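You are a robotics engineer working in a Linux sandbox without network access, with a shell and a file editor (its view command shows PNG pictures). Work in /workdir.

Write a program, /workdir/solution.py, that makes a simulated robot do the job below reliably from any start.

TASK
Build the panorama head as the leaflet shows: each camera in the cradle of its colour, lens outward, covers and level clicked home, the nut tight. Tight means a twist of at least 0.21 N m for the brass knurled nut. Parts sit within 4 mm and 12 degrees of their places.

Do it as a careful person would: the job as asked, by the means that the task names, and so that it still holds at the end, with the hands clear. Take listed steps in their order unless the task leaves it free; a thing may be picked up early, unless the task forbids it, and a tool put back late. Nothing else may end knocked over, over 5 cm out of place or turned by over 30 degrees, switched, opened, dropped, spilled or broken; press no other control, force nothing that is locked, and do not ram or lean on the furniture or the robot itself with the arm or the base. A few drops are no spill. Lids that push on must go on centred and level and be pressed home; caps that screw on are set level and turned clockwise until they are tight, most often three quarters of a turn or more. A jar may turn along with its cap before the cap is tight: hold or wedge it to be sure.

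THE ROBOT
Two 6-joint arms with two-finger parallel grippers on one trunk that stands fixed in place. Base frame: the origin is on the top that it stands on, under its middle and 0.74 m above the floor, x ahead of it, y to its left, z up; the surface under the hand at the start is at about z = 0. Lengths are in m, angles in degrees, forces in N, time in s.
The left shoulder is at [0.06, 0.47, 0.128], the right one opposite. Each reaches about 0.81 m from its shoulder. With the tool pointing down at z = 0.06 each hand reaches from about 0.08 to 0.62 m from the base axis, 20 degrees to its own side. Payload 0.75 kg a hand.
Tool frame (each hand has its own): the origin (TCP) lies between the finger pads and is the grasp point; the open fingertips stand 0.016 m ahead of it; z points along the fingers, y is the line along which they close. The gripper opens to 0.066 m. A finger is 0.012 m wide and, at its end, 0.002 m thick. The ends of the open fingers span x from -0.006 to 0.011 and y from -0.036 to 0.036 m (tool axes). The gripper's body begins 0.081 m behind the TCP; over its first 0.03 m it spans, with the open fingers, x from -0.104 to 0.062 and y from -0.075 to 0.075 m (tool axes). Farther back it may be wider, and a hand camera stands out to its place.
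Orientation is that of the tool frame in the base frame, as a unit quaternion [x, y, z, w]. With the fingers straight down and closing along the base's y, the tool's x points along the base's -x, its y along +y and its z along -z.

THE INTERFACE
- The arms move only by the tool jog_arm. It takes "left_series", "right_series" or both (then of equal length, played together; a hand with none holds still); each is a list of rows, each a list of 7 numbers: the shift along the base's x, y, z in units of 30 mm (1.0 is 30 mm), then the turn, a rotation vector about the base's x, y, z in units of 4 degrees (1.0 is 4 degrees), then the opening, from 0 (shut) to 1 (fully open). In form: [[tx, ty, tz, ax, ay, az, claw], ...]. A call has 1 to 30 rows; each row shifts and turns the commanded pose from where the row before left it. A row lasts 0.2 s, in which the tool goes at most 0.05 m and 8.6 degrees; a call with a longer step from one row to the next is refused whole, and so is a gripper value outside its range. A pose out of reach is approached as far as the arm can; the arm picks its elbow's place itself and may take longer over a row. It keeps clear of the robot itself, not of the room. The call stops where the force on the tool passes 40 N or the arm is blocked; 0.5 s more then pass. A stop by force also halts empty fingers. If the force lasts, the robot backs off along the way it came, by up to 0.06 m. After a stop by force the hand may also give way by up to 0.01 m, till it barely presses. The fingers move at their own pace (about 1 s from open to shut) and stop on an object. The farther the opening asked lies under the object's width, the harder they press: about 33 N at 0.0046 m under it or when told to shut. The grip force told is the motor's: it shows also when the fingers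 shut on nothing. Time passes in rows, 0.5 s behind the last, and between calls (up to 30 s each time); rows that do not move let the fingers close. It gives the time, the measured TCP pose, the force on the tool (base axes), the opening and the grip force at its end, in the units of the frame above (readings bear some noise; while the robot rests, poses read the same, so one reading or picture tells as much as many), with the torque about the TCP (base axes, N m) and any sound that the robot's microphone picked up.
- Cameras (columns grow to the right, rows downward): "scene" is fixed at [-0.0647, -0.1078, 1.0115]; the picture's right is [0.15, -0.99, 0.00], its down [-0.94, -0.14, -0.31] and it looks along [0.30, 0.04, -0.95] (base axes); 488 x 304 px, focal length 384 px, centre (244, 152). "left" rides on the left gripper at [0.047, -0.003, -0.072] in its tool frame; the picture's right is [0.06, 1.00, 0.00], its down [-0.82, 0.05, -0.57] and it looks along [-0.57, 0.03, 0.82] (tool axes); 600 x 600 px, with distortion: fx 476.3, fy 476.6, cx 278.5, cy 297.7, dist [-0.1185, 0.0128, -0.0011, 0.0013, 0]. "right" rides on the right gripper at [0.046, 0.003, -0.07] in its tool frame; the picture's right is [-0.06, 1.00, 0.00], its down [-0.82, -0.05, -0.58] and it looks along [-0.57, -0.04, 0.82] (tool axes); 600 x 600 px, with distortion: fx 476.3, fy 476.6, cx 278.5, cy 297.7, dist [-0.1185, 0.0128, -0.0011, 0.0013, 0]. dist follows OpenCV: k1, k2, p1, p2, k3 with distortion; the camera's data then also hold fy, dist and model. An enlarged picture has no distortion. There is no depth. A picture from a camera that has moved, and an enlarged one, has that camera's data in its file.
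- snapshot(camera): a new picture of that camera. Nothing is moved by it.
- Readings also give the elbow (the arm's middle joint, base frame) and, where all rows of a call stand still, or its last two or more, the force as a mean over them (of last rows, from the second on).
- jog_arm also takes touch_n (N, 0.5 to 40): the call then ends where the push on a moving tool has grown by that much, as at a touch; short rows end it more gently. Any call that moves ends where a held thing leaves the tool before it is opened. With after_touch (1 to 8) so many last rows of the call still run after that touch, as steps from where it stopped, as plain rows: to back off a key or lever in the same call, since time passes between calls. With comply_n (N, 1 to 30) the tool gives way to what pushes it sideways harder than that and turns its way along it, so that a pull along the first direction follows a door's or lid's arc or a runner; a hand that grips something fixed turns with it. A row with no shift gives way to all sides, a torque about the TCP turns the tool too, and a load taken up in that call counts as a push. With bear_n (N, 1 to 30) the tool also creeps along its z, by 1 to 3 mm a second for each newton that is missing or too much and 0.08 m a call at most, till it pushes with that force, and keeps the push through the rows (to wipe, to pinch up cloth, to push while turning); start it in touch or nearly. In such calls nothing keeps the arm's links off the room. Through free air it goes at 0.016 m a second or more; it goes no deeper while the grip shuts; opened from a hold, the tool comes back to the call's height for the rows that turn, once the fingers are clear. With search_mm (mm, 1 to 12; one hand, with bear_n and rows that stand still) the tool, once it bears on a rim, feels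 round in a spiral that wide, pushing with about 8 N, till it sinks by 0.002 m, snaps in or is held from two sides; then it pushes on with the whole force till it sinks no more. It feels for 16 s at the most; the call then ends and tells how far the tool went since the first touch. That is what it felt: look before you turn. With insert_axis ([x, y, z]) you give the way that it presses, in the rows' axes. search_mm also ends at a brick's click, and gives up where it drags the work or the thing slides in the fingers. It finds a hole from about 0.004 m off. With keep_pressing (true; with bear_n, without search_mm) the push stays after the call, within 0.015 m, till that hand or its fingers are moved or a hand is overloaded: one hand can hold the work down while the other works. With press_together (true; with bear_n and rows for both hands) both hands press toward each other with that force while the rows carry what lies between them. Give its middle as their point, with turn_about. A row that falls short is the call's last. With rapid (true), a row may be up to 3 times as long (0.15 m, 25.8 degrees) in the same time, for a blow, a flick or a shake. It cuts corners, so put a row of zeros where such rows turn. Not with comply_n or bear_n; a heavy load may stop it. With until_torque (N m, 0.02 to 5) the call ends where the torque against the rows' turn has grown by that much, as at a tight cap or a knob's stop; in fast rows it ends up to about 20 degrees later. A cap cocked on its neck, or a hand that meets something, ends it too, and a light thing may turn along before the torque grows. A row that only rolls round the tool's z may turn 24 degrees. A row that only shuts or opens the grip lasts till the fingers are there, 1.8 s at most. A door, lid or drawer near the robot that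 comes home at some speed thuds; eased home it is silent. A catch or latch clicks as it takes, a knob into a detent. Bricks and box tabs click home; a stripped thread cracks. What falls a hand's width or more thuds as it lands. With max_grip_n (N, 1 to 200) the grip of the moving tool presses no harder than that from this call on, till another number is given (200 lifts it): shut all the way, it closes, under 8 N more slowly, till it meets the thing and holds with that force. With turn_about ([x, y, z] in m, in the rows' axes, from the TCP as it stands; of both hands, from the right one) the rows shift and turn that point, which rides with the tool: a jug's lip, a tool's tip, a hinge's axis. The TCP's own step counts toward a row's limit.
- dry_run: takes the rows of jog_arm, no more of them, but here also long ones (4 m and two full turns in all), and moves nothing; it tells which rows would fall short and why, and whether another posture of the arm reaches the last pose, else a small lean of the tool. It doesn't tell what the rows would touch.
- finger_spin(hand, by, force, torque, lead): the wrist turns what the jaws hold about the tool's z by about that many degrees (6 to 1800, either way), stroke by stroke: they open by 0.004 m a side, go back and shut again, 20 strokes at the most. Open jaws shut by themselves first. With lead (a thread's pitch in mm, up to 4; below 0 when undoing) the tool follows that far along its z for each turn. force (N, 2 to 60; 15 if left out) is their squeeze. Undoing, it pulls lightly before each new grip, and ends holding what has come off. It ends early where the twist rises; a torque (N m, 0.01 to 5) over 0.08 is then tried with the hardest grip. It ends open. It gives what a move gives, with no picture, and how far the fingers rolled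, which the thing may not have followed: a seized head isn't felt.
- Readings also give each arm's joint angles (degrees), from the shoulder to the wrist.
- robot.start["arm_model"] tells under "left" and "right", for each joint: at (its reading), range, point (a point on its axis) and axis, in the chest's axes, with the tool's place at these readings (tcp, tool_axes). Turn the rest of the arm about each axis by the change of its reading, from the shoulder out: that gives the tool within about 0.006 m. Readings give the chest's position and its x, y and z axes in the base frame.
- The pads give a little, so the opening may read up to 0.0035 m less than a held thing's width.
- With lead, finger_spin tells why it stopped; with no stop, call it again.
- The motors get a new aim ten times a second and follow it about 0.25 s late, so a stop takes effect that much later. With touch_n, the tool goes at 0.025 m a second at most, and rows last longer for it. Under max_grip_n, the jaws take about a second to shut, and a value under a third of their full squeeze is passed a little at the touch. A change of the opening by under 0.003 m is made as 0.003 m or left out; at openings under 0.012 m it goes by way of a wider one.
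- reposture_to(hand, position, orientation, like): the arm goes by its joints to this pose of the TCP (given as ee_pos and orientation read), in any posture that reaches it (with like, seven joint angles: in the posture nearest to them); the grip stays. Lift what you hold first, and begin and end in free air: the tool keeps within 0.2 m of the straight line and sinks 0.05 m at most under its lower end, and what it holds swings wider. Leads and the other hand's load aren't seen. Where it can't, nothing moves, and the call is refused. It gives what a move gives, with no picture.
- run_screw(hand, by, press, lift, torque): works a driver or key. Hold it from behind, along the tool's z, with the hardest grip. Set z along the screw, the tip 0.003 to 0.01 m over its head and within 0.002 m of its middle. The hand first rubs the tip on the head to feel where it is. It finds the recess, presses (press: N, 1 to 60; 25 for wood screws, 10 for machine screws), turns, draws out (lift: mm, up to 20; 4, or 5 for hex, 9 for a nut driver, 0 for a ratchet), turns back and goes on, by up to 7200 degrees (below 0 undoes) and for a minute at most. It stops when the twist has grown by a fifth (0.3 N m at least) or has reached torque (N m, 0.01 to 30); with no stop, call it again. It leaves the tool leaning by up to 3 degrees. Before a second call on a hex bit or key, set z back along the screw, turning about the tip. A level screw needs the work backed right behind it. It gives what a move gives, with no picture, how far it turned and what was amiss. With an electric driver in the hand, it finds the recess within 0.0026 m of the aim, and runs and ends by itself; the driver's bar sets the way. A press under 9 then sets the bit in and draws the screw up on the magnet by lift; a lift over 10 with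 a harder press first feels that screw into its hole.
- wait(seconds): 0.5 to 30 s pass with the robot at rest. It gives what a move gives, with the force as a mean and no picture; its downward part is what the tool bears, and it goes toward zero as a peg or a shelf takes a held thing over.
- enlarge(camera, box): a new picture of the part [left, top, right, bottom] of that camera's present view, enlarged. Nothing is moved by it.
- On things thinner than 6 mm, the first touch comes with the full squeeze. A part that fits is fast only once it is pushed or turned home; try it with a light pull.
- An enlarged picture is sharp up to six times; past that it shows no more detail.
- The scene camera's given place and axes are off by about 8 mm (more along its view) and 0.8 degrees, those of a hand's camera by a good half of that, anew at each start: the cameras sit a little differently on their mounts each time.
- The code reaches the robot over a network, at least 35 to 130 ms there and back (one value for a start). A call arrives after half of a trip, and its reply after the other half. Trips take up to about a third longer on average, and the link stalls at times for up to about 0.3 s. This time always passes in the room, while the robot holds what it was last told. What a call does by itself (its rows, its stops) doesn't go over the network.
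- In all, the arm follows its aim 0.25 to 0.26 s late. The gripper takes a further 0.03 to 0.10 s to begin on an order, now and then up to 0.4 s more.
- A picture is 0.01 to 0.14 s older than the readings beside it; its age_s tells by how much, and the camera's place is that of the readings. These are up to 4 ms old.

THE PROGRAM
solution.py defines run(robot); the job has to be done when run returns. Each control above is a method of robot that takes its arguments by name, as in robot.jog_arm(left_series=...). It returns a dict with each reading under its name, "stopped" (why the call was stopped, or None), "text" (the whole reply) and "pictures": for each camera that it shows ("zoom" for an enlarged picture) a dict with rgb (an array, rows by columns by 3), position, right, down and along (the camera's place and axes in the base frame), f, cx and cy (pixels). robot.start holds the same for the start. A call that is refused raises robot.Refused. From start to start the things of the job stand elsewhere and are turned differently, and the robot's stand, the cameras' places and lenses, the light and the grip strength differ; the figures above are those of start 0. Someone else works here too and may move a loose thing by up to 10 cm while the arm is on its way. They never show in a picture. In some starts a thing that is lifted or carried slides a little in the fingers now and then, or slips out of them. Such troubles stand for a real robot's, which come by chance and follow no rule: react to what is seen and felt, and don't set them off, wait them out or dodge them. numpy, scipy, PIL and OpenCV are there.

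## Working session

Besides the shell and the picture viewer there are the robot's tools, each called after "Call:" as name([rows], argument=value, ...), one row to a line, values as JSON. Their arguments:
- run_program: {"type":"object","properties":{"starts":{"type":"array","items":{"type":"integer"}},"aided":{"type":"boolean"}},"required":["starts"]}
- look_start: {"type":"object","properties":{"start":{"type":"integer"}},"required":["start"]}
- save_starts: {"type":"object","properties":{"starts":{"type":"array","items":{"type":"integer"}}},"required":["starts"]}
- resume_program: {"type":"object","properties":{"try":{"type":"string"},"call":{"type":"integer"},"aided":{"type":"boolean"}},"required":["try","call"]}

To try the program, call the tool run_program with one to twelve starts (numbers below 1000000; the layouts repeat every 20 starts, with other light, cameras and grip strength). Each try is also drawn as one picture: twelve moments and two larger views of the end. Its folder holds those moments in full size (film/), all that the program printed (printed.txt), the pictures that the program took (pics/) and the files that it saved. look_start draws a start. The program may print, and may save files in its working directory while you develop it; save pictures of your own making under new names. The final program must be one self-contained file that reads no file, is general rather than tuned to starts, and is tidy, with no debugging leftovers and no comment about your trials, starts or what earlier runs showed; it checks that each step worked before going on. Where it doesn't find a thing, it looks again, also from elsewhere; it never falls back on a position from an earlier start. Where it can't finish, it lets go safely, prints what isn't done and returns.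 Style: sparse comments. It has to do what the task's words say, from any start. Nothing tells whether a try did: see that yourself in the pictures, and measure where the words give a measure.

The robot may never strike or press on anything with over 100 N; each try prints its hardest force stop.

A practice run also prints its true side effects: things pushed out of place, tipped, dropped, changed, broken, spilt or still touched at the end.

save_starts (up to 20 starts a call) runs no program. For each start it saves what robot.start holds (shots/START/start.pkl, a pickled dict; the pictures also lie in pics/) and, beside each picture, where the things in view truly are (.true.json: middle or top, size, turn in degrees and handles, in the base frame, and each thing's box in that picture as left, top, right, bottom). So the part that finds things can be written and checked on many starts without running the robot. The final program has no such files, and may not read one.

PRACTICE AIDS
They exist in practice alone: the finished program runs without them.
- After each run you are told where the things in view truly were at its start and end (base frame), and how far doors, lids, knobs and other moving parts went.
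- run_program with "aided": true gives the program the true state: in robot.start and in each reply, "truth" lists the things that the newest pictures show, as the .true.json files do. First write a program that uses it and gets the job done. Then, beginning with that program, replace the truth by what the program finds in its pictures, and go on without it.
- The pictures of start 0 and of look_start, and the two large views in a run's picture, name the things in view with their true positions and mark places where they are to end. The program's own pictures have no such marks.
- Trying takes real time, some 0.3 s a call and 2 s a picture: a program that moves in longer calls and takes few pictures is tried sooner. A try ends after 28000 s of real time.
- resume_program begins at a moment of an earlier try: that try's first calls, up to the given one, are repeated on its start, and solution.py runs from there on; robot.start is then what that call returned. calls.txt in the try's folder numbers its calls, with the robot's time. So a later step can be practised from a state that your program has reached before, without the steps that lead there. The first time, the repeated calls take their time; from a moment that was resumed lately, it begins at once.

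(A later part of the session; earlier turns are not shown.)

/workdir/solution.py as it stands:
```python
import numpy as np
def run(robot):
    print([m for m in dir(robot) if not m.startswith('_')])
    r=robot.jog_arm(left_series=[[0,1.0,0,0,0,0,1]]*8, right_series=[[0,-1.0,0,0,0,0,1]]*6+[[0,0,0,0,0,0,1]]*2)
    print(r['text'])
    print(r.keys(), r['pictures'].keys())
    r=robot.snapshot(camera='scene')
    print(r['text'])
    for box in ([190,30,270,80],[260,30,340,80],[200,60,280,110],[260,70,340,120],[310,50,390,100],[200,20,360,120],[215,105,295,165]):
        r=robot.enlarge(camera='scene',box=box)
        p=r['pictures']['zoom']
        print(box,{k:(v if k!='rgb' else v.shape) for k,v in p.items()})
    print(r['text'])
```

View /workdir/pics/a.png

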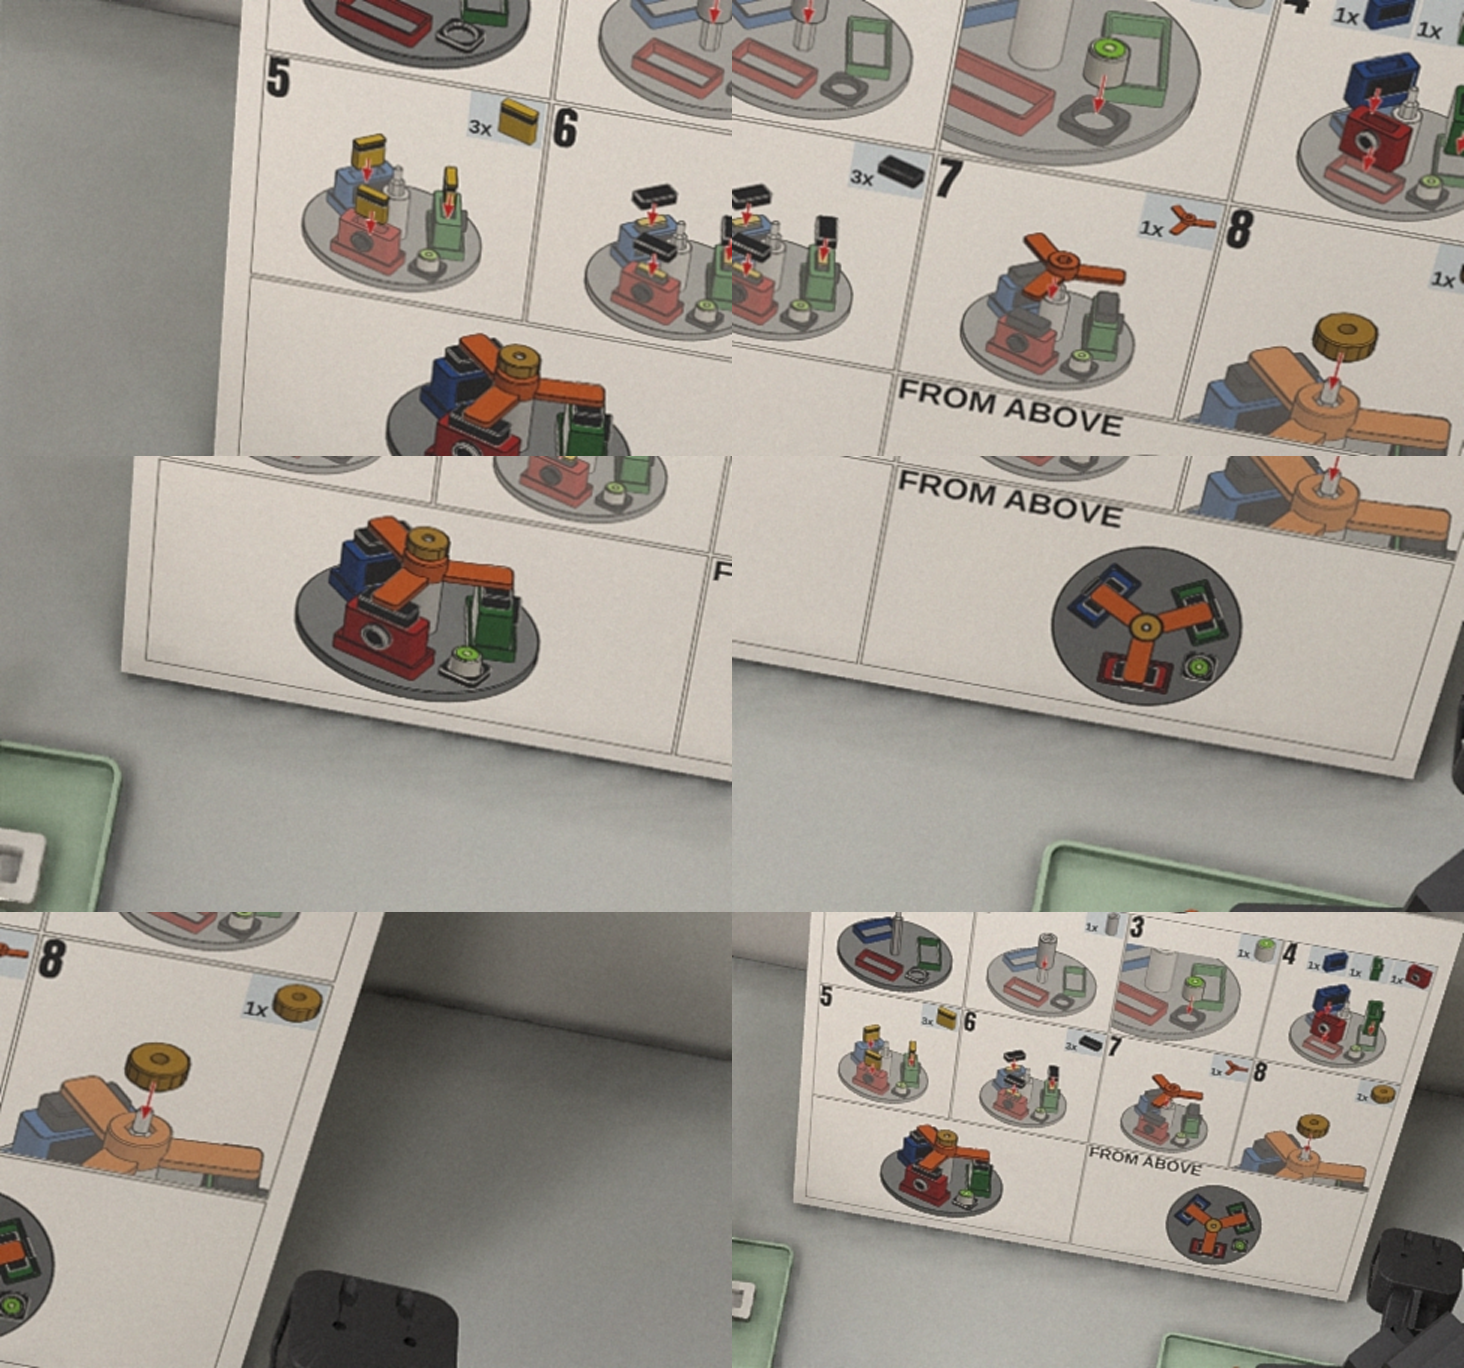

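View /workdir/runs/002_start4/film.png

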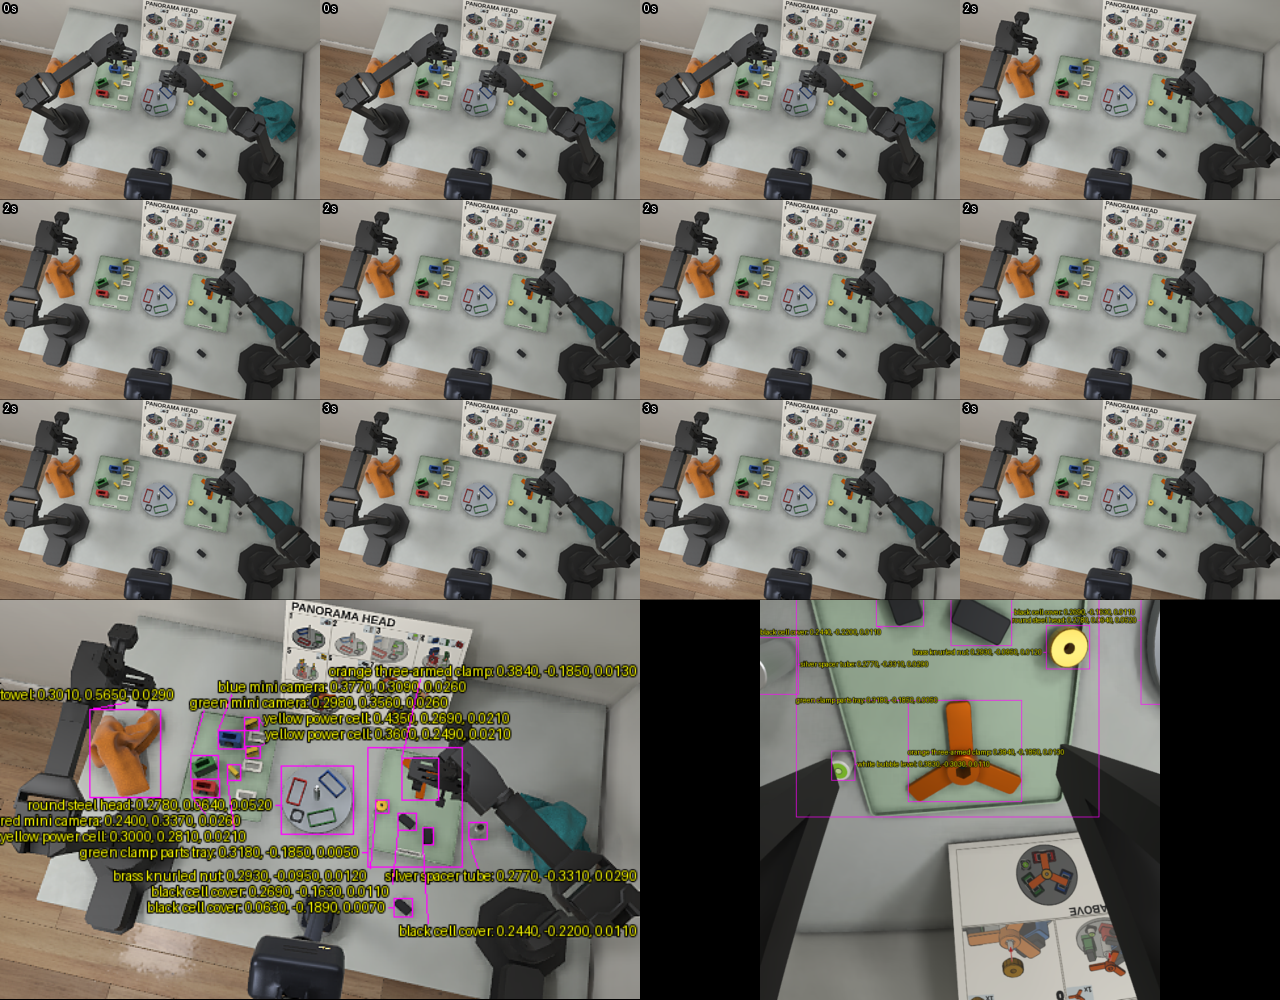

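```bash
mkdir -p /workdir/dev; cd /workdir
cat > dev/xlib.py <<'EOF'
import numpy as np, pickle, json
from scipy.spatial.transform import Rotation as Rot
def down(yaw,pitch=0,roll=0):
    return Rot.from_euler('z',yaw,degrees=True)*Rot.from_euler('y',pitch,degrees=True)*Rot.from_euler('x',roll,degrees=True)*Rot.from_quat([0,1,0,0])
class X:
    def __init__(s,robot):
        s.r=robot; s.last=robot.start; s.op={'left':1,'right':1}; s.log=[]
    def pose(s,h): return np.array(s.last[h+'_ee_pos']),Rot.from_quat(s.last[h+'_orientation'])
    def jog(s,h,d,rv=(0,0,0),op=None,n=None,hold=0,**k):
        d=np.array(d,float); rv=np.array(rv,float)
        if op is not None: s.op[h]=op
        if n is None: n=int(max(1,np.ceil(np.linalg.norm(d)/0.04),np.ceil(np.linalg.norm(rv)/8)))
        rows=[list(d/n/0.03)+list(rv/n/4)+[s.op[h]]]*n+[[0]*6+[s.op[h]]]*hold
        for i in range(0,len(rows),30):
            s.last=s.r.jog_arm(**{h+'_series':rows[i:i+30]},**k)
        return s.last
    def go(s,h,p,R,**k):
        p0,R0=s.pose(h)
        r=s.jog(h,np.array(p)-p0,np.degrees((R*R0.inv()).as_rotvec()),**k)
        p1,R1=s.pose(h)
        print('go',h,np.round(p,3),'err mm',np.round((p1-p)*1000,1),'deg',np.round(np.degrees((R1*R.inv()).as_rotvec()),1),r['stopped'])
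    def snap(s,h,tag='',box=None):
        r=s.r.snapshot(camera=h) if box is None else s.r.enlarge(camera=h,box=box)
        p=dict(list(r['pictures'].values())[0]); p.pop('rgb')
        s.log.append(dict(tag=tag,cam=h,box=box,pic=p,state={k:v for k,v in s.last.items() if k not in('pictures','text','truth')},truth=r.get('truth')))
        return r
    def save(s): pickle.dump(s.log,open('log.pkl','wb'))
    def lookat(s,h,tgt,dist,yaw,pitch=0,roll=0):
        R=down(yaw,pitch,roll)
        cam=np.array([0.0465,0,-0.071]); ray=np.array([-0.15,0,1.0]); ray/=np.linalg.norm(ray)
        s.go(h,np.array(tgt)-R.apply(cam+ray*dist),R)
EOF
cat dev/xlib.py > solution.py; cat >> solution.py <<'EOF'
def run(robot):
    x=X(robot)
    for i in range(3):
        x.jog('left',[0,0,0],n=1); print(x.last['left_ee_pos'],x.last['left_orientation'],x.last['left_ft_force'])
    x.go('left',[0.3,0.3,0.25],down(0))
    for i in range(3):
        x.jog('left',[0,0,0],n=1); print(x.last['left_ee_pos'],x.last['left_orientation'],x.last['left_ft_force'])
    for d in [1,1,1,1,1,1,-1,-1,-1,-1,-1,-1]:
        x.jog('left',[0.001*d,0,0],n=1); print(d,x.last['left_ee_pos'],x.last['left_orientation'],x.last['left_ft_force'])
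    for d in [1,1,1,1,1,1,-1,-1,-1,-1,-1,-1]:
        x.jog('left',[0,0,0.001*d],n=1); print(d,x.last['left_ee_pos'],x.last['left_orientation'],x.last['left_ft_force'])
    H=[0.29,0,0.02]
    for yaw,pitch,dist in [(0,0,.3),(45,0,.3),(90,0,.3),(135,0,.3),(90,-10,.25),(45,-30,.25),(45,-45,.22),(0,-45,.22)]:
        x.lookat('right',H,dist,yaw,pitch)
        x.snap('right','head'); x.snap('right','head',box=[130,0,430,300])
    x.save()
EOF
```

```text
(no output)
```

Call:
run_program(starts=[10], aided=true)

```text
start 10: the program ran to its end; ended at 36 s after 55 calls; force stops 0; side effects: none; picture: runs/003_start10/film.png
truly, at the start (base frame, m): round steel head middle [0.29, -0.001, 0.052], turned 89.0 degrees; red mini camera middle [0.241, 0.3, 0.026], turned -58.0 degrees; yellow power cell middle [0.365, 0.184, 0.021], turned 179.0 degrees; green mini camera middle [0.347, 0.325, 0.026], turned -166.0 degrees; yellow power cell middle [0.209, 0.191, 0.021], turned 81.0 degrees; blue mini camera middle [0.417, 0.268, 0.026], turned -93.0 degrees; yellow power cell middle [0.318, 0.268, 0.021], turned 36.0 degrees; silver spacer tube middle [0.269, -0.181, 0.033], turned 21.0 degrees; orange three-armed clamp middle [0.384, -0.235, 0.013], turned -90.0 degrees; black cell cover middle [0.226, -0.169, 0.011], turned -90.0 degrees; black cell cover middle [0.159, -0.274, 0.007], turned 75.0 degrees; black cell cover middle [0.226, -0.301, 0.011], turned -90.0 degrees; brass knurled nut middle [0.298, -0.279, 0.012], turned 93.0 degrees; white bubble level middle [0.288, -0.235, 0.015], turned -90.0 degrees; green clamp parts tray middle [0.318, -0.235, 0.005], turned -90.0 degrees; green camera tray middle [0.327, 0.247, 0.007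], turned -92.0 degrees
truly, at the end (base frame, m): round steel head middle [0.29, -0.001, 0.052], turned 89.0 degrees; red mini camera middle [0.241, 0.3, 0.026], turned -58.0 degrees; yellow power cell middle [0.365, 0.184, 0.021], turned 179.0 degrees; green mini camera middle [0.347, 0.325, 0.026], turned -166.0 degrees; yellow power cell middle [0.209, 0.191, 0.021], turned 81.0 degrees; blue mini camera middle [0.417, 0.268, 0.026], turned -93.0 degrees; yellow power cell middle [0.318, 0.268, 0.021], turned 36.0 degrees; silver spacer tube middle [0.269, -0.181, 0.033], turned 21.0 degrees; orange three-armed clamp middle [0.384, -0.235, 0.013], turned -90.0 degrees; black cell cover middle [0.226, -0.169, 0.011], turned -90.0 degrees; black cell cover middle [0.159, -0.274, 0.007], turned 75.0 degrees; black cell cover middle [0.226, -0.301, 0.011], turned -90.0 degrees; brass knurled nut middle [0.298, -0.279, 0.012], turned 93.0 degrees; white bubble level middle [0.288, -0.235, 0.015], turned -90.0 degrees; green camera tray middle [0.327, 0.247, 0.007], turned -92.0 degrees; green clamp parts tray middle [0.318, -0.235, 0.005], turned -90.0 degrees
0.2478] [0.0, 1.0, 0.003, -0.008] [4.7, -3.9, 2.8]
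[0.3023, 0.3003, 0.2478] [0.0, 1.0, 0.003, -0.008] [3.5, -3.9, 1.8]
1 [0.3024, 0.3003, 0.2477] [0.0, 1.0, 0.003, -0.007] [3.1, -2.8, 1.8]
1 [0.3027, 0.301, 0.2479] [0.0, 1.0, 0.003, -0.007] [2.1, -1.2, 0.6]
1 [0.3029, 0.3014, 0.2479] [0.0, 1.0, 0.003, -0.007] [0.2, -0.7, -0.1]
1 [0.303, 0.3013, 0.2481] [0.0, 1.0, 0.003, -0.007] [-1.0, 1.1, -0.9]
1 [0.3032, 0.3014, 0.2483] [0.0, 1.0, 0.002, -0.006] [-2.0, 0.7, -2.7]
1 [0.3041, 0.3027, 0.2489] [0.0, 1.0, 0.002, -0.006] [-2.2, 0.9, -2.6]
-1 [0.3042, 0.3027, 0.2491] [0.0, 1.0, 0.002, -0.005] [-1.4, 0.7, -2.1]
-1 [0.3043, 0.3026, 0.2493] [0.0, 1.0, 0.002, -0.005] [0.6, 0.0, -1.4]
-1 [0.3044, 0.3022, 0.2494] [0.0, 1.0, 0.002, -0.005] [1.5, -0.3, -0.8]
-1 [0.3038, 0.3015, 0.2494] [0.0, 1.0, 0.002, -0.005] [2.2, -0.7, -1.4]
-1 [0.303, 0.3001, 0.2494] [0.001, 1.0, 0.002, -0.005] [3.2, -2.1, 1.2]
-1 [0.3026, 0.2997, 0.2493] [0.001, 1.0, 0.002, -0.005] [3.3, -2.3, 2.4]
1 [0.3025, 0.2997, 0.2493] [0.001, 1.0, 0.002, -0.005] [3.9, -2.0, 1.3]
1 [0.3025, 0.3001, 0.2492] [0.001, 1.0, 0.002, -0.005] [3.0, -2.7, 0.2]
1 [0.3014, 0.3001, 0.2494] [0.001, 1.0, 0.002, -0.006] [1.4, -1.2, -1.5]
1 [0.3009, 0.3004, 0.2496] [0.001, 1.0, 0.003, -0.008] [0.7, 0.4, -3.6]
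1 [0.3008, 0.3005, 0.251] [0.001, 1.0, 0.003, -0.008] [-0.3, 0.2, -3.5]
1 [0.3008, 0.3004, 0.2524] [0.001, 1.0, 0.003, -0.007] [-0.7, 0.1, -4.1]
-1 [0.3008, 0.3004, 0.2527] [0.001, 1.0, 0.003, -0.007] [0.0, 0.2, -2.0]
-1 [0.3008, 0.3003, 0.2529] [0.001, 1.0, 0.003, -0.007] [2.1, -1.4, 0.6]
-1 [0.301, 0.3002, 0.2529] [0.001, 1.0, 0.003, -0.006] [2.8, -1.4, 1.9]
-1 [0.3014, 0.2998, 0.2528] [0.001, 1.0, 0.002, -0.004] [2.7, -3.0, 3.4]
-1 [0.3013, 0.2999, 0.2509] [0.001, 1.0, 0.002, -0.005] [3.6, -2.8, 3.2]
-1 [0.3015, 0.2999, 0.2506] [0.001, 1.0, 0.002, -0.005] [4.0, -1.8, 3.6]
go right [0.292 0.    0.246] err mm [  3.3 -10.3  -1.1] deg [-0.1 -0.2 -0.1] None
go right [0.291 0.001 0.246] err mm [ 3.4 -9.6 -3.3] deg [  0.1  -0.2 -34.4] None
go right [0.29  0.002 0.246] err mm [ 2.4 -9.8 -0.5] deg [  0.3   0.3 -59.4] None
go right [0.289 0.001 0.246] err mm [ 1.2 -8.5 -2.1] deg [ -0.2   0.8 -74.3] None
go right [ 0.29  -0.021  0.195] err mm [ -1.3   3.8 -14.7] deg [-1.5  1.   0.1] None
go right [ 0.233 -0.057  0.177] err mm [ 1.4 -2.9  4.7] deg [-1.4 -1.4 -0.2] None
go right [ 0.224 -0.066  0.133] err mm [ 0.9 -1.5  3.2] deg [ 0.3  0.2 -0.6] None
go right [0.196 0.    0.133] err mm [-0.8 -3.7  7.3] deg [-0.1 -1.9  1.4] None
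```

```bash
cd /workdir; head -9 runs/003_start10/printed.txt; cat runs/003_start10/calls.txt | sed -n 30,55p | tr '\n' ';'; python3 -c "
import pickle
L=pickle.load(open('runs/003_start10/log.pkl','rb'))
for l in L[::2]: print(l['state']['right_joint angles'],l['state']['right_ee_pos'],l['state']['right_orientation'])
print(L[1]['pic'])
print(L[0]['truth'])
"
cat > dev/mont.py <<'EOF'
import sys,cv2,numpy as np,glob
def mont(ims,cols,size=None,out='/workdir/pics/a.png'):
    ims=[cv2.imread(i) if isinstance(i,str) else i for i in ims]
    if size: ims=[cv2.resize(i,(size,int(size*i.shape[0]/i.shape[1])),interpolation=cv2.INTER_AREA if size<i.shape[1] else cv2.INTER_CUBIC) for i in ims]
    H=max(i.shape[0] for i in ims);W=max(i.shape[1] for i in ims)
    rows=(len(ims)+cols-1)//cols
    M=np.zeros((rows*H,cols*W,3),np.uint8)
    for k,i in enumerate(ims): M[k//cols*H:k//cols*H+i.shape[0],k%cols*W:k%cols*W+i.shape[1]]=i
    cv2.imwrite(out,M)
if __name__=='__main__':
    cols=int(sys.argv[1]);size=int(sys.argv[2]);mont(sys.argv[3:],cols,size)
EOF
python3 dev/mont.py 4 400 runs/003_start10/pics/*zoom.png
```

```text
[0.3036, 0.1821, 0.2677] [0.001, 1.0, 0.003, -0.004] [-1.0, -0.4, 0.0]
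[0.3036, 0.1822, 0.2677] [0.001, 1.0, 0.003, -0.004] [-0.9, 0.2, -1.4]
[0.3037, 0.1822, 0.2678] [0.0, 1.0, 0.003, -0.004] [0.1, 1.3, -0.3]
go left [0.3  0.3  0.25] err mm [ 2.3 -1.5 -1.1] deg [ 0.5  0.9 -0.1] None
[0.3024, 0.3002, 0.2479] [0.0, 1.0, 0.003, -0.008] [4.1, -4.2, 3.3]
[0.3023, 0.3003, 0.2478] [0.0, 1.0, 0.003, -0.008] [4.7, -3.9, 2.8]
[0.3023, 0.3003, 0.2478] [0.0, 1.0, 0.003, -0.008] [3.5, -3.9, 1.8]
1 [0.3024, 0.3003, 0.2477] [0.0, 1.0, 0.003, -0.007] [3.1, -2.8, 1.8]
1 [0.3027, 0.301, 0.2479] [0.0, 1.0, 0.003, -0.007] [2.1, -1.2, 0.6]
30 23.2 s jog_arm;31 23.9 s jog_arm;32 25.4 s jog_arm;33 25.5 s snapshot;34 25.5 s enlarge;35 26.5 s jog_arm;36 26.6 s snapshot;37 26.6 s enlarge;38 27.8 s jog_arm;39 27.8 s snapshot;40 27.9 s enlarge;41 29.4 s jog_arm;42 29.5 s snapshot;43 29.6 s enlarge;44 31.0 s jog_arm;45 31.0 s snapshot;46 31.1 s enlarge;47 33.1 s jog_arm;48 33.2 s snapshot;49 33.2 s enlarge;50 34.2 s jog_arm;51 34.3 s snapshot;52 34.3 s enlarge;53 36.1 s jog_arm;54 36.1 s snapshot;55 36.2 s enlarge;[63.0, 45.3, 0.0, 15.2, -0.2, 119.5, 62.9] [0.2953, -0.0103, 0.2446] [0.001, 1.0, -0.001, 0.002]
[63.1, 45.5, 0.0, 15.2, -0.1, 119.1, 52.4] [0.2948, -0.0082, 0.2424] [-0.092, 0.996, 0.0, 0.002]
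[63.2, 46.1, 0.0, 13.6, 0.5, 120.1, 32.8] [0.2924, -0.0078, 0.2452] [-0.264, 0.965, 0.004, 0.0]
[63.3, 45.8, 0.0, 14.5, 0.8, 119.8, 3.1] [0.2898, -0.0071, 0.2436] [-0.505, 0.863, 0.005, -0.004]
[61.2, 25.5, 0.0, 63.6, 5.0, 84.1, -29.0] [0.2887, -0.0175, 0.1805] [-0.705, 0.705, 0.059, 0.046]
[73.8, 1.5, 0.0, 102.3, -20.0, 51.9, 37.5] [0.2349, -0.0594, 0.182] [-0.372, 0.891, 0.083, 0.246]
[78.0, -1.7, 0.0, 122.1, -51.5, 29.8, 72.8] [0.2245, -0.0679, 0.1366] [-0.348, 0.856, 0.147, 0.354]
[91.3, 24.8, 0.0, 84.4, -48.5, 77.1, 103.9] [0.1954, -0.0037, 0.1407] [-0.012, 0.917, 0.004, 0.398]
{'position': array([ 0.2478, -0.0076,  0.3165]), 'right': array([ 6.180e-02,  9.981e-01, -3.000e-04]), 'down': array([ 0.8165, -0.0504,  0.5751]), 'along': array([ 0.5739, -0.0358, -0.8181]), 'f': 895.1, 'cx': 297.8, 'cy': 595.1, 'age_s': 0.126}
[{'name': 'round steel head', 'centre': [0.29, -0.001, 0.052], 'size': [0.176, 0.176, 0.104], 'yaw': 89.0, 'tilt': 0, 'foot_top_z': [0.0, 0.104]}, {'name': 'red mini camera', 'centre': [0.241, 0.3, 0.026], 'size': [0.058, 0.032, 0.044], 'yaw': -58.0, 'tilt': 0, 'foot_top_z': [0.004, 0.048]}, {'name': 'yellow power cell', 'centre': [0.365, 0.184, 0.021], 'size': [0.032, 0.011, 0.034], 'yaw': 179.0, 'tilt': 0, 'foot_top_z': [0.004, 0.038]}, {'name': 'green mini camera', 'centre': [0.347, 0.325, 0.026], 'size': [0.058, 0.032, 0.044], 'yaw': -166.0, 'tilt': 0, 'foot_top_z': [0.004, 0.048]}, {'name': 'yellow power cell', 'centre': [0.209, 0.191, 0.021], 'size': [0.032, 0.011, 0.034], 'yaw': 81.0, 'tilt': 0, 'foot_top_z': [0.004, 0.038]}, {'name': 'blue mini camera', 'centre': [0.417, 0.268, 0.026], 'size': [0.058, 0.032, 0.044], 'yaw': -93.0, 'tilt': 0, 'foot_top_z': [0.004, 0.048]}, {'name': 'yellow power cell', 'centre': [0.318, 0.268, 0.021], 'size': [0.032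, 0.011, 0.034], 'yaw': 36.0, 'tilt': 0, 'foot_top_z': [0.004, 0.038]}, {'name': 'silver spacer tube', 'centre': [0.269, -0.181, 0.033], 'size': [0.028, 0.027, 0.058], 'yaw': 21.0, 'tilt': 0, 'foot_top_z': [0.004, 0.062]}, {'name': 'orange three-armed clamp', 'centre': [0.384, -0.235, 0.013], 'size': [0.116, 0.102, 0.018], 'yaw': -90.0, 'tilt': 0, 'foot_top_z': [0.004, 0.022]}, {'name': 'black cell cover', 'centre': [0.226, -0.169, 0.011], 'size': [0.042, 0.021, 0.013], 'yaw': -90.0, 'tilt': 0, 'foot_top_z': [0.004, 0.017]}, {'name': 'black cell cover', 'centre': [0.159, -0.274, 0.007], 'size': [0.042, 0.021, 0.013], 'yaw': 75.0, 'tilt': 0, 'foot_top_z': [0.0, 0.013]}, {'name': 'black cell cover', 'centre': [0.226, -0.301, 0.011], 'size': [0.042, 0.021, 0.013], 'yaw': -90.0, 'tilt': 0, 'foot_top_z': [0.004, 0.017]}, {'name': 'brass knurled nut', 'centre': [0.298, -0.279, 0.012], 'size': [0.03, 0.03, 0.016], 'yaw': 93.0, 'tilt': 0, 'foot_top_z': [0.004, 0.02]}, {'name': 'white bubble level', 'centre': [0.288, -0.235, 0.015], 'size': [0.022, 0.022, 0.022], 'yaw': -90.0, 'tilt': 0, 'foot_top_z': [0.004, 0.026]}, {'name': 'green camera tray', 'centre': [0.327, 0.247, 0.007], 'size': [0.21, 0.27, 0.014], 'yaw': -92.0, 'tilt': 0, 'foot_top_z': [0.0, 0.014]}, {'name': 'towel', 'centre': [0.301, 0.515, 0.029], 'corners': [[0.183, 0.493, 0.005], [0.219, 0.429, 0.001], [0.418, 0.475, 0.01], [0.377, 0.605, 0.002]], 'top_z': 0.094, 'own_corners': [[0.396, 0.472, 0.005], [0.363, 0.565, 0.001], [0.217, 0.523, 0.001], [0.258, 0.459, 0.001]], 'lies_open': 0.29}]
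```

View /workdir/pics/a.png

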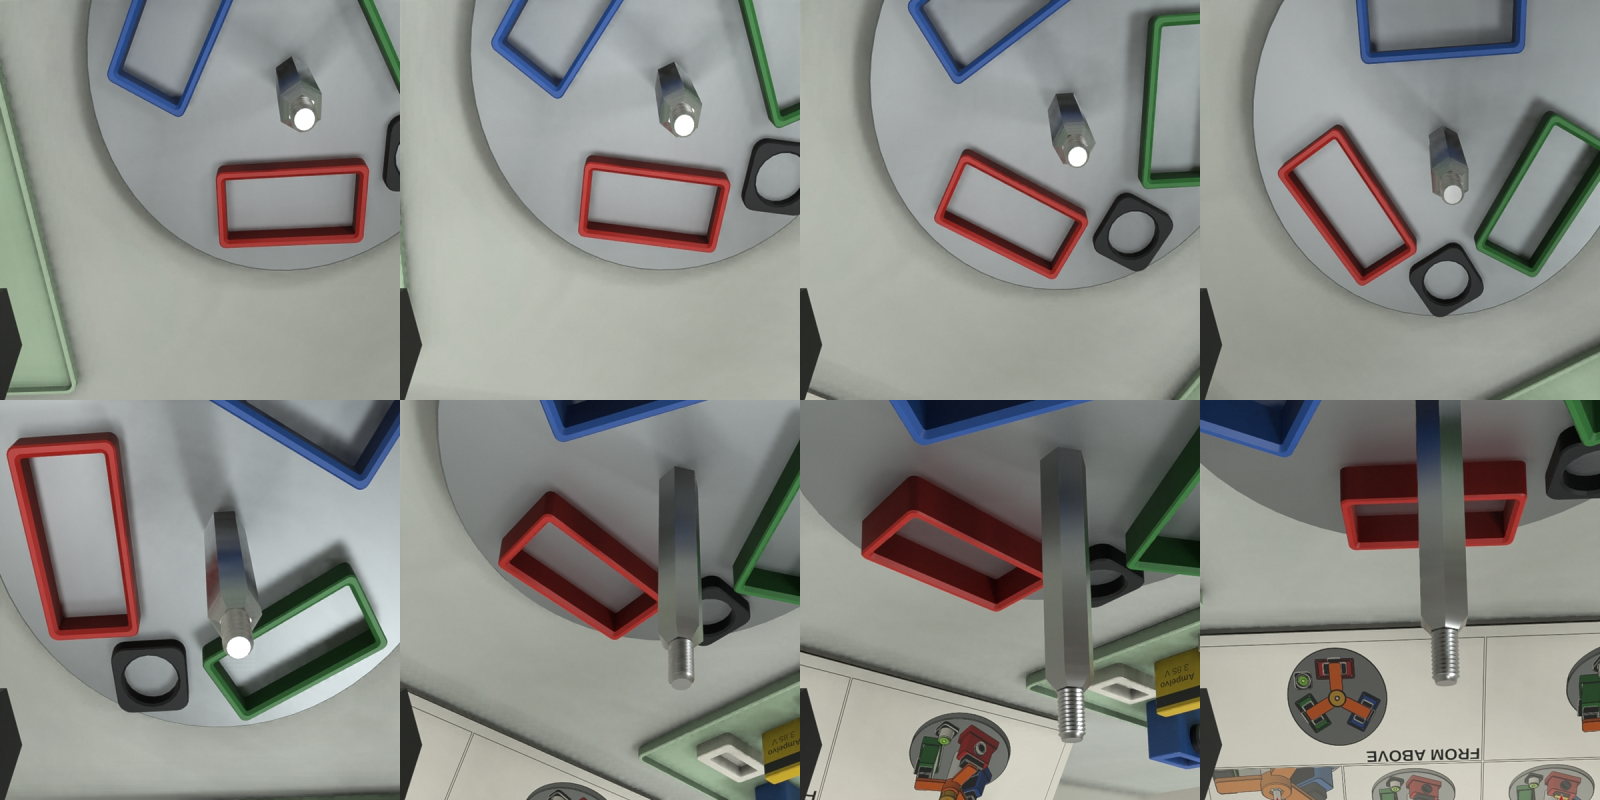

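```bash
cd /workdir
cat > dev/kin0.py <<'EOF'
import numpy as np,pickle
from scipy.spatial.transform import Rotation as Rot
np.set_printoptions(precision=4,suppress=True,linewidth=150)
def zero_model(m):
    at=np.radians(m['at']);P=np.array(m['point'],float);A=np.array(m['axis'],float)
    T=np.eye(4);T[:3,:3]=np.array(m['tool_axes']).T;T[:3,3]=m['tcp']
    for i in range(6,-1,-1):
        if i==2: continue
        R=Rot.from_rotvec(-A[i]/np.linalg.norm(A[i])*at[i]).as_matrix()
        for j in range(i+1,7):
            P[j]=R@(P[j]-P[i])+P[i];A[j]=R@A[j]
        T[:3,3]=R@(T[:3,3]-P[i])+P[i];T[:3,:3]=R@T[:3,:3]
    return P,A,T
if __name__=='__main__':
  for s in (0,7):
    d=pickle.load(open(f'shots/{s}/start.pkl','rb'))
    for h in ('left','right'):
        P,A,T=zero_model(d['arm_model'][h]); print(h);print(np.hstack([P,A]));print(T[:3])
EOF
python3 dev/kin0.py
```

```text
left
[[ 0.06    0.47   -0.048   0.      0.     -1.    ]
 [ 0.06    0.47    0.      0.      1.      0.    ]
 [ 0.06    0.47    0.      0.      0.      0.    ]
 [ 0.1196  0.47    0.3     0.      1.      0.    ]
 [ 0.1195  0.47    0.5    -0.0001  0.     -1.    ]
 [ 0.1195  0.47    0.6    -0.0001  1.     -0.0001]
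 [ 0.1195  0.47    0.7048 -0.0001 -0.0001 -1.    ]]
[[ 1.      0.0007 -0.0007  0.1194]
 [-0.0006  1.      0.0001  0.47  ]
 [ 0.0007 -0.0001  1.      0.7998]]
right
[[ 0.06   -0.47   -0.048   0.      0.      1.    ]
 [ 0.06   -0.47    0.      0.0001  1.      0.    ]
 [ 0.06   -0.47    0.      0.      0.      0.    ]
 [ 0.1196 -0.47    0.3     0.0001  1.      0.    ]
 [ 0.1196 -0.47    0.5    -0.      0.      1.    ]
 [ 0.1196 -0.47    0.6     0.      1.      0.    ]
 [ 0.1195 -0.47    0.7047 -0.0001 -0.0001  1.    ]]
[[ 1.     -0.0007 -0.0009  0.1195]
 [ 0.0007  1.     -0.0001 -0.47  ]
 [ 0.0009  0.0001  1.      0.7997]]
left
[[ 0.06    0.47   -0.048   0.      0.     -1.    ]
 [ 0.06    0.47    0.      0.0001  1.      0.    ]
 [ 0.06    0.47    0.      0.      0.      0.    ]
 [ 0.1196  0.47    0.3001  0.0001  1.      0.    ]
 [ 0.1196  0.47    0.5001  0.     -0.     -1.    ]
 [ 0.1196  0.47    0.6001  0.0001  1.      0.    ]
 [ 0.1197  0.47    0.7048  0.      0.     -1.    ]]
[[ 1.      0.0009 -0.0008  0.1196]
 [-0.0008  1.     -0.      0.47  ]
 [ 0.0007  0.      1.      0.7998]]
right
[[ 0.06   -0.47   -0.048   0.      0.      1.    ]
 [ 0.06   -0.47    0.     -0.0001  1.      0.    ]
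 [ 0.06   -0.47    0.      0.      0.      0.    ]
 [ 0.1195 -0.47    0.3    -0.0001  1.      0.    ]
 [ 0.1195 -0.47    0.5    -0.0001  0.0001  1.    ]
 [ 0.1195 -0.4699  0.6    -0.0001  1.     -0.    ]
 [ 0.1195 -0.47    0.7047  0.      0.0001  1.    ]]
[[ 1.     -0.0009 -0.0008  0.1194]
 [ 0.0009  1.      0.0001 -0.4699]
 [ 0.0008 -0.0001  1.      0.7997]]
```

```bash
cd /workdir
cat > dev/t1.py <<'EOF'
def run(robot):
    x=X(robot)
    def views(h,tag,t,lst):
        for yaw,pitch,dist in lst:
            x.lookat(h,t,dist,yaw,pitch)
            x.snap(h,tag,box=[160,10,400,250])
    x.go('right',[0.3,-0.3,0.2],down(0))
    views('left','red',[0.241,0.3,0.026],[(0,0,.17),(30,-35,.19),(-60,-35,.19),(-120,-35,.19)])
    views('left','cell',[0.209,0.191,0.02],[(0,0,.16),(0,-35,.17),(-90,-35,.17)])
    views('left','holder',[0.3,0.17,0.01],[(-45,0,.16),(-45,-35,.18)])
    x.go('left',[0.3,0.3,0.2],down(0))
    views('right','tube',[0.269,-0.181,0.033],[(0,0,.18),(40,-35,.19)])
    views('right','clamp',[0.384,-0.235,0.013],[(0,0,.2),(0,-35,.2),(60,-35,.2)])
    views('right','nut',[0.298,-0.279,0.012],[(0,0,.16),(0,-35,.17)])
    views('right','level',[0.288,-0.235,0.015],[(0,0,.17),(0,-35,.17)])
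    views('right','cover',[0.159,-0.274,0.007],[(0,0,.14),(45,-30,.14)])
    x.save()
EOF
cat dev/xlib.py dev/t1.py > solution.py
```

```text
(no output)
```

Call:
run_program(starts=[10], aided=true)

```text
start 10: the program ran to its end; ended at 45 s after 42 calls; force stops 0; side effects: none; picture: runs/004_start10/film.png
truly, at the start (base frame, m): round steel head middle [0.29, -0.001, 0.052], turned 89.0 degrees; red mini camera middle [0.241, 0.3, 0.026], turned -58.0 degrees; yellow power cell middle [0.365, 0.184, 0.021], turned 179.0 degrees; green mini camera middle [0.347, 0.325, 0.026], turned -166.0 degrees; yellow power cell middle [0.209, 0.191, 0.021], turned 81.0 degrees; blue mini camera middle [0.417, 0.268, 0.026], turned -93.0 degrees; yellow power cell middle [0.318, 0.268, 0.021], turned 36.0 degrees; silver spacer tube middle [0.269, -0.181, 0.033], turned 21.0 degrees; orange three-armed clamp middle [0.384, -0.235, 0.013], turned -90.0 degrees; black cell cover middle [0.226, -0.169, 0.011], turned -90.0 degrees; black cell cover middle [0.159, -0.274, 0.007], turned 75.0 degrees; black cell cover middle [0.226, -0.301, 0.011], turned -90.0 degrees; brass knurled nut middle [0.298, -0.279, 0.012], turned 93.0 degrees; white bubble level middle [0.288, -0.235, 0.015], turned -90.0 degrees; green clamp parts tray middle [0.318, -0.235, 0.005], turned -90.0 degrees; green camera tray middle [0.327, 0.247, 0.007], turned -92.0 degrees
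truly, at the end (base frame, m): round steel head middle [0.29, -0.001, 0.052], turned 89.0 degrees; red mini camera middle [0.241, 0.3, 0.026], turned -58.0 degrees; yellow power cell middle [0.365, 0.184, 0.021], turned 179.0 degrees; green mini camera middle [0.347, 0.325, 0.026], turned -166.0 degrees; yellow power cell middle [0.209, 0.191, 0.021], turned 81.0 degrees; blue mini camera middle [0.417, 0.268, 0.026], turned -93.0 degrees; yellow power cell middle [0.318, 0.268, 0.021], turned 36.0 degrees; silver spacer tube middle [0.269, -0.181, 0.033], turned 21.0 degrees; orange three-armed clamp middle [0.384, -0.235, 0.013], turned -90.0 degrees; black cell cover middle [0.226, -0.169, 0.011], turned -90.0 degrees; black cell cover middle [0.159, -0.274, 0.007], turned 75.0 degrees; black cell cover middle [0.226, -0.301, 0.011], turned -90.0 degrees; brass knurled nut middle [0.298, -0.279, 0.012], turned 93.0 degrees; white bubble level middle [0.288, -0.235, 0.015], turned -90.0 degrees; green clamp parts tray middle [0.318, -0.235, 0.005], turned -90.0 degrees; green camera tray middle [0.327, 0.247, 0.007], turned -92.0 degrees
go right [ 0.3 -0.3  0.2] err mm [1.9 1.6 3.8] deg [-0.3  0.6  0.1] None
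go left [0.262 0.3   0.123] err mm [-0.8 -0.3  1.5] deg [0.3 0.9 0.2] None
go left [0.196 0.274 0.132] err mm [-0.3  4.   1.9] deg [ 0.3 -1.  -0.8] None
go left [0.215 0.345 0.132] err mm [-2.  -2.  -1.1] deg [-0.1  0.1  0.1] None
go left [0.267 0.345 0.132] err mm [ 0.3 -0.4  0.9] deg [0.2 1.1 0.6] None
go left [0.232 0.191 0.107] err mm [ 1.2  2.3 -0. ] deg [ 0.3  0.3 -0.9] None
go left [0.171 0.191 0.112] err mm [ 1.7 -4.2 -1.4] deg [0.3 0.4 0.3] None
go left [0.209 0.229 0.112] err mm [-3.7  3.1  0.5] deg [-0.3  0.3 -0.4] None
go left [0.316 0.154 0.097] err mm [-0.6  0.8 -0.4] deg [-0.2  0.2  0.1] None
go left [0.268 0.202 0.109] err mm [ 2.6 -2.9 -5.9] deg [1.3 0.8 0.2] None
go left [0.3 0.3 0.2] err mm [-3.2  0.   4.8] deg [ 0.1 -1.9 -0.6] None
go right [ 0.289 -0.181  0.14 ] err mm [-3.1 -3.9  2.1] deg [ 0.2 -0.5  0. ] None
go right [ 0.229 -0.214  0.139] err mm [ 2.7  4.3 -4.6] deg [-0.3  1.  -0.3] None
go right [ 0.401 -0.235  0.14 ] err mm [-6.2 -0.5  2.9] deg [ 0.2 -1.4  1.3] None
go right [ 0.325 -0.235  0.127] err mm [ 4.8 -0.3 -6. ] deg [-0.6  1.3 -1.1] None
go right [ 0.355 -0.286  0.127] err mm [-3.7  0.8  6.4] deg [1.6 0.8 0.4] None
go right [ 0.321 -0.279  0.099] err mm [ 2.  -2.8  2.3] deg [-0.2 -0.3  0.5] None
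go right [ 0.26  -0.279  0.104] err mm [ 2.4  3.8 -3.6] deg [-0.7  1.2 -0.6] None
go right [ 0.309 -0.235  0.112] err mm [-3.3 -2.3  3.9] deg [ 0.9 -1.3  0.3] None
go right [ 0.25  -0.235  0.107] err mm [ 3.2  1.5 -5.1] deg [-0.9  1.  -0.6] None
go right [ 0.185 -0.274  0.074] err mm [-1.5  2.1  3.1] deg [ 0.2 -0.9 -0.1] None
go right [ 0.151 -0.282  0.078] err mm [ 1.8 -2.9  1.7] deg [-0.1  1.1 -0.4] None
```

```bash
cd /workdir; python3 dev/mont.py 5 330 runs/004_start10/pics/*zoom.png
```

```text
(no output)
```

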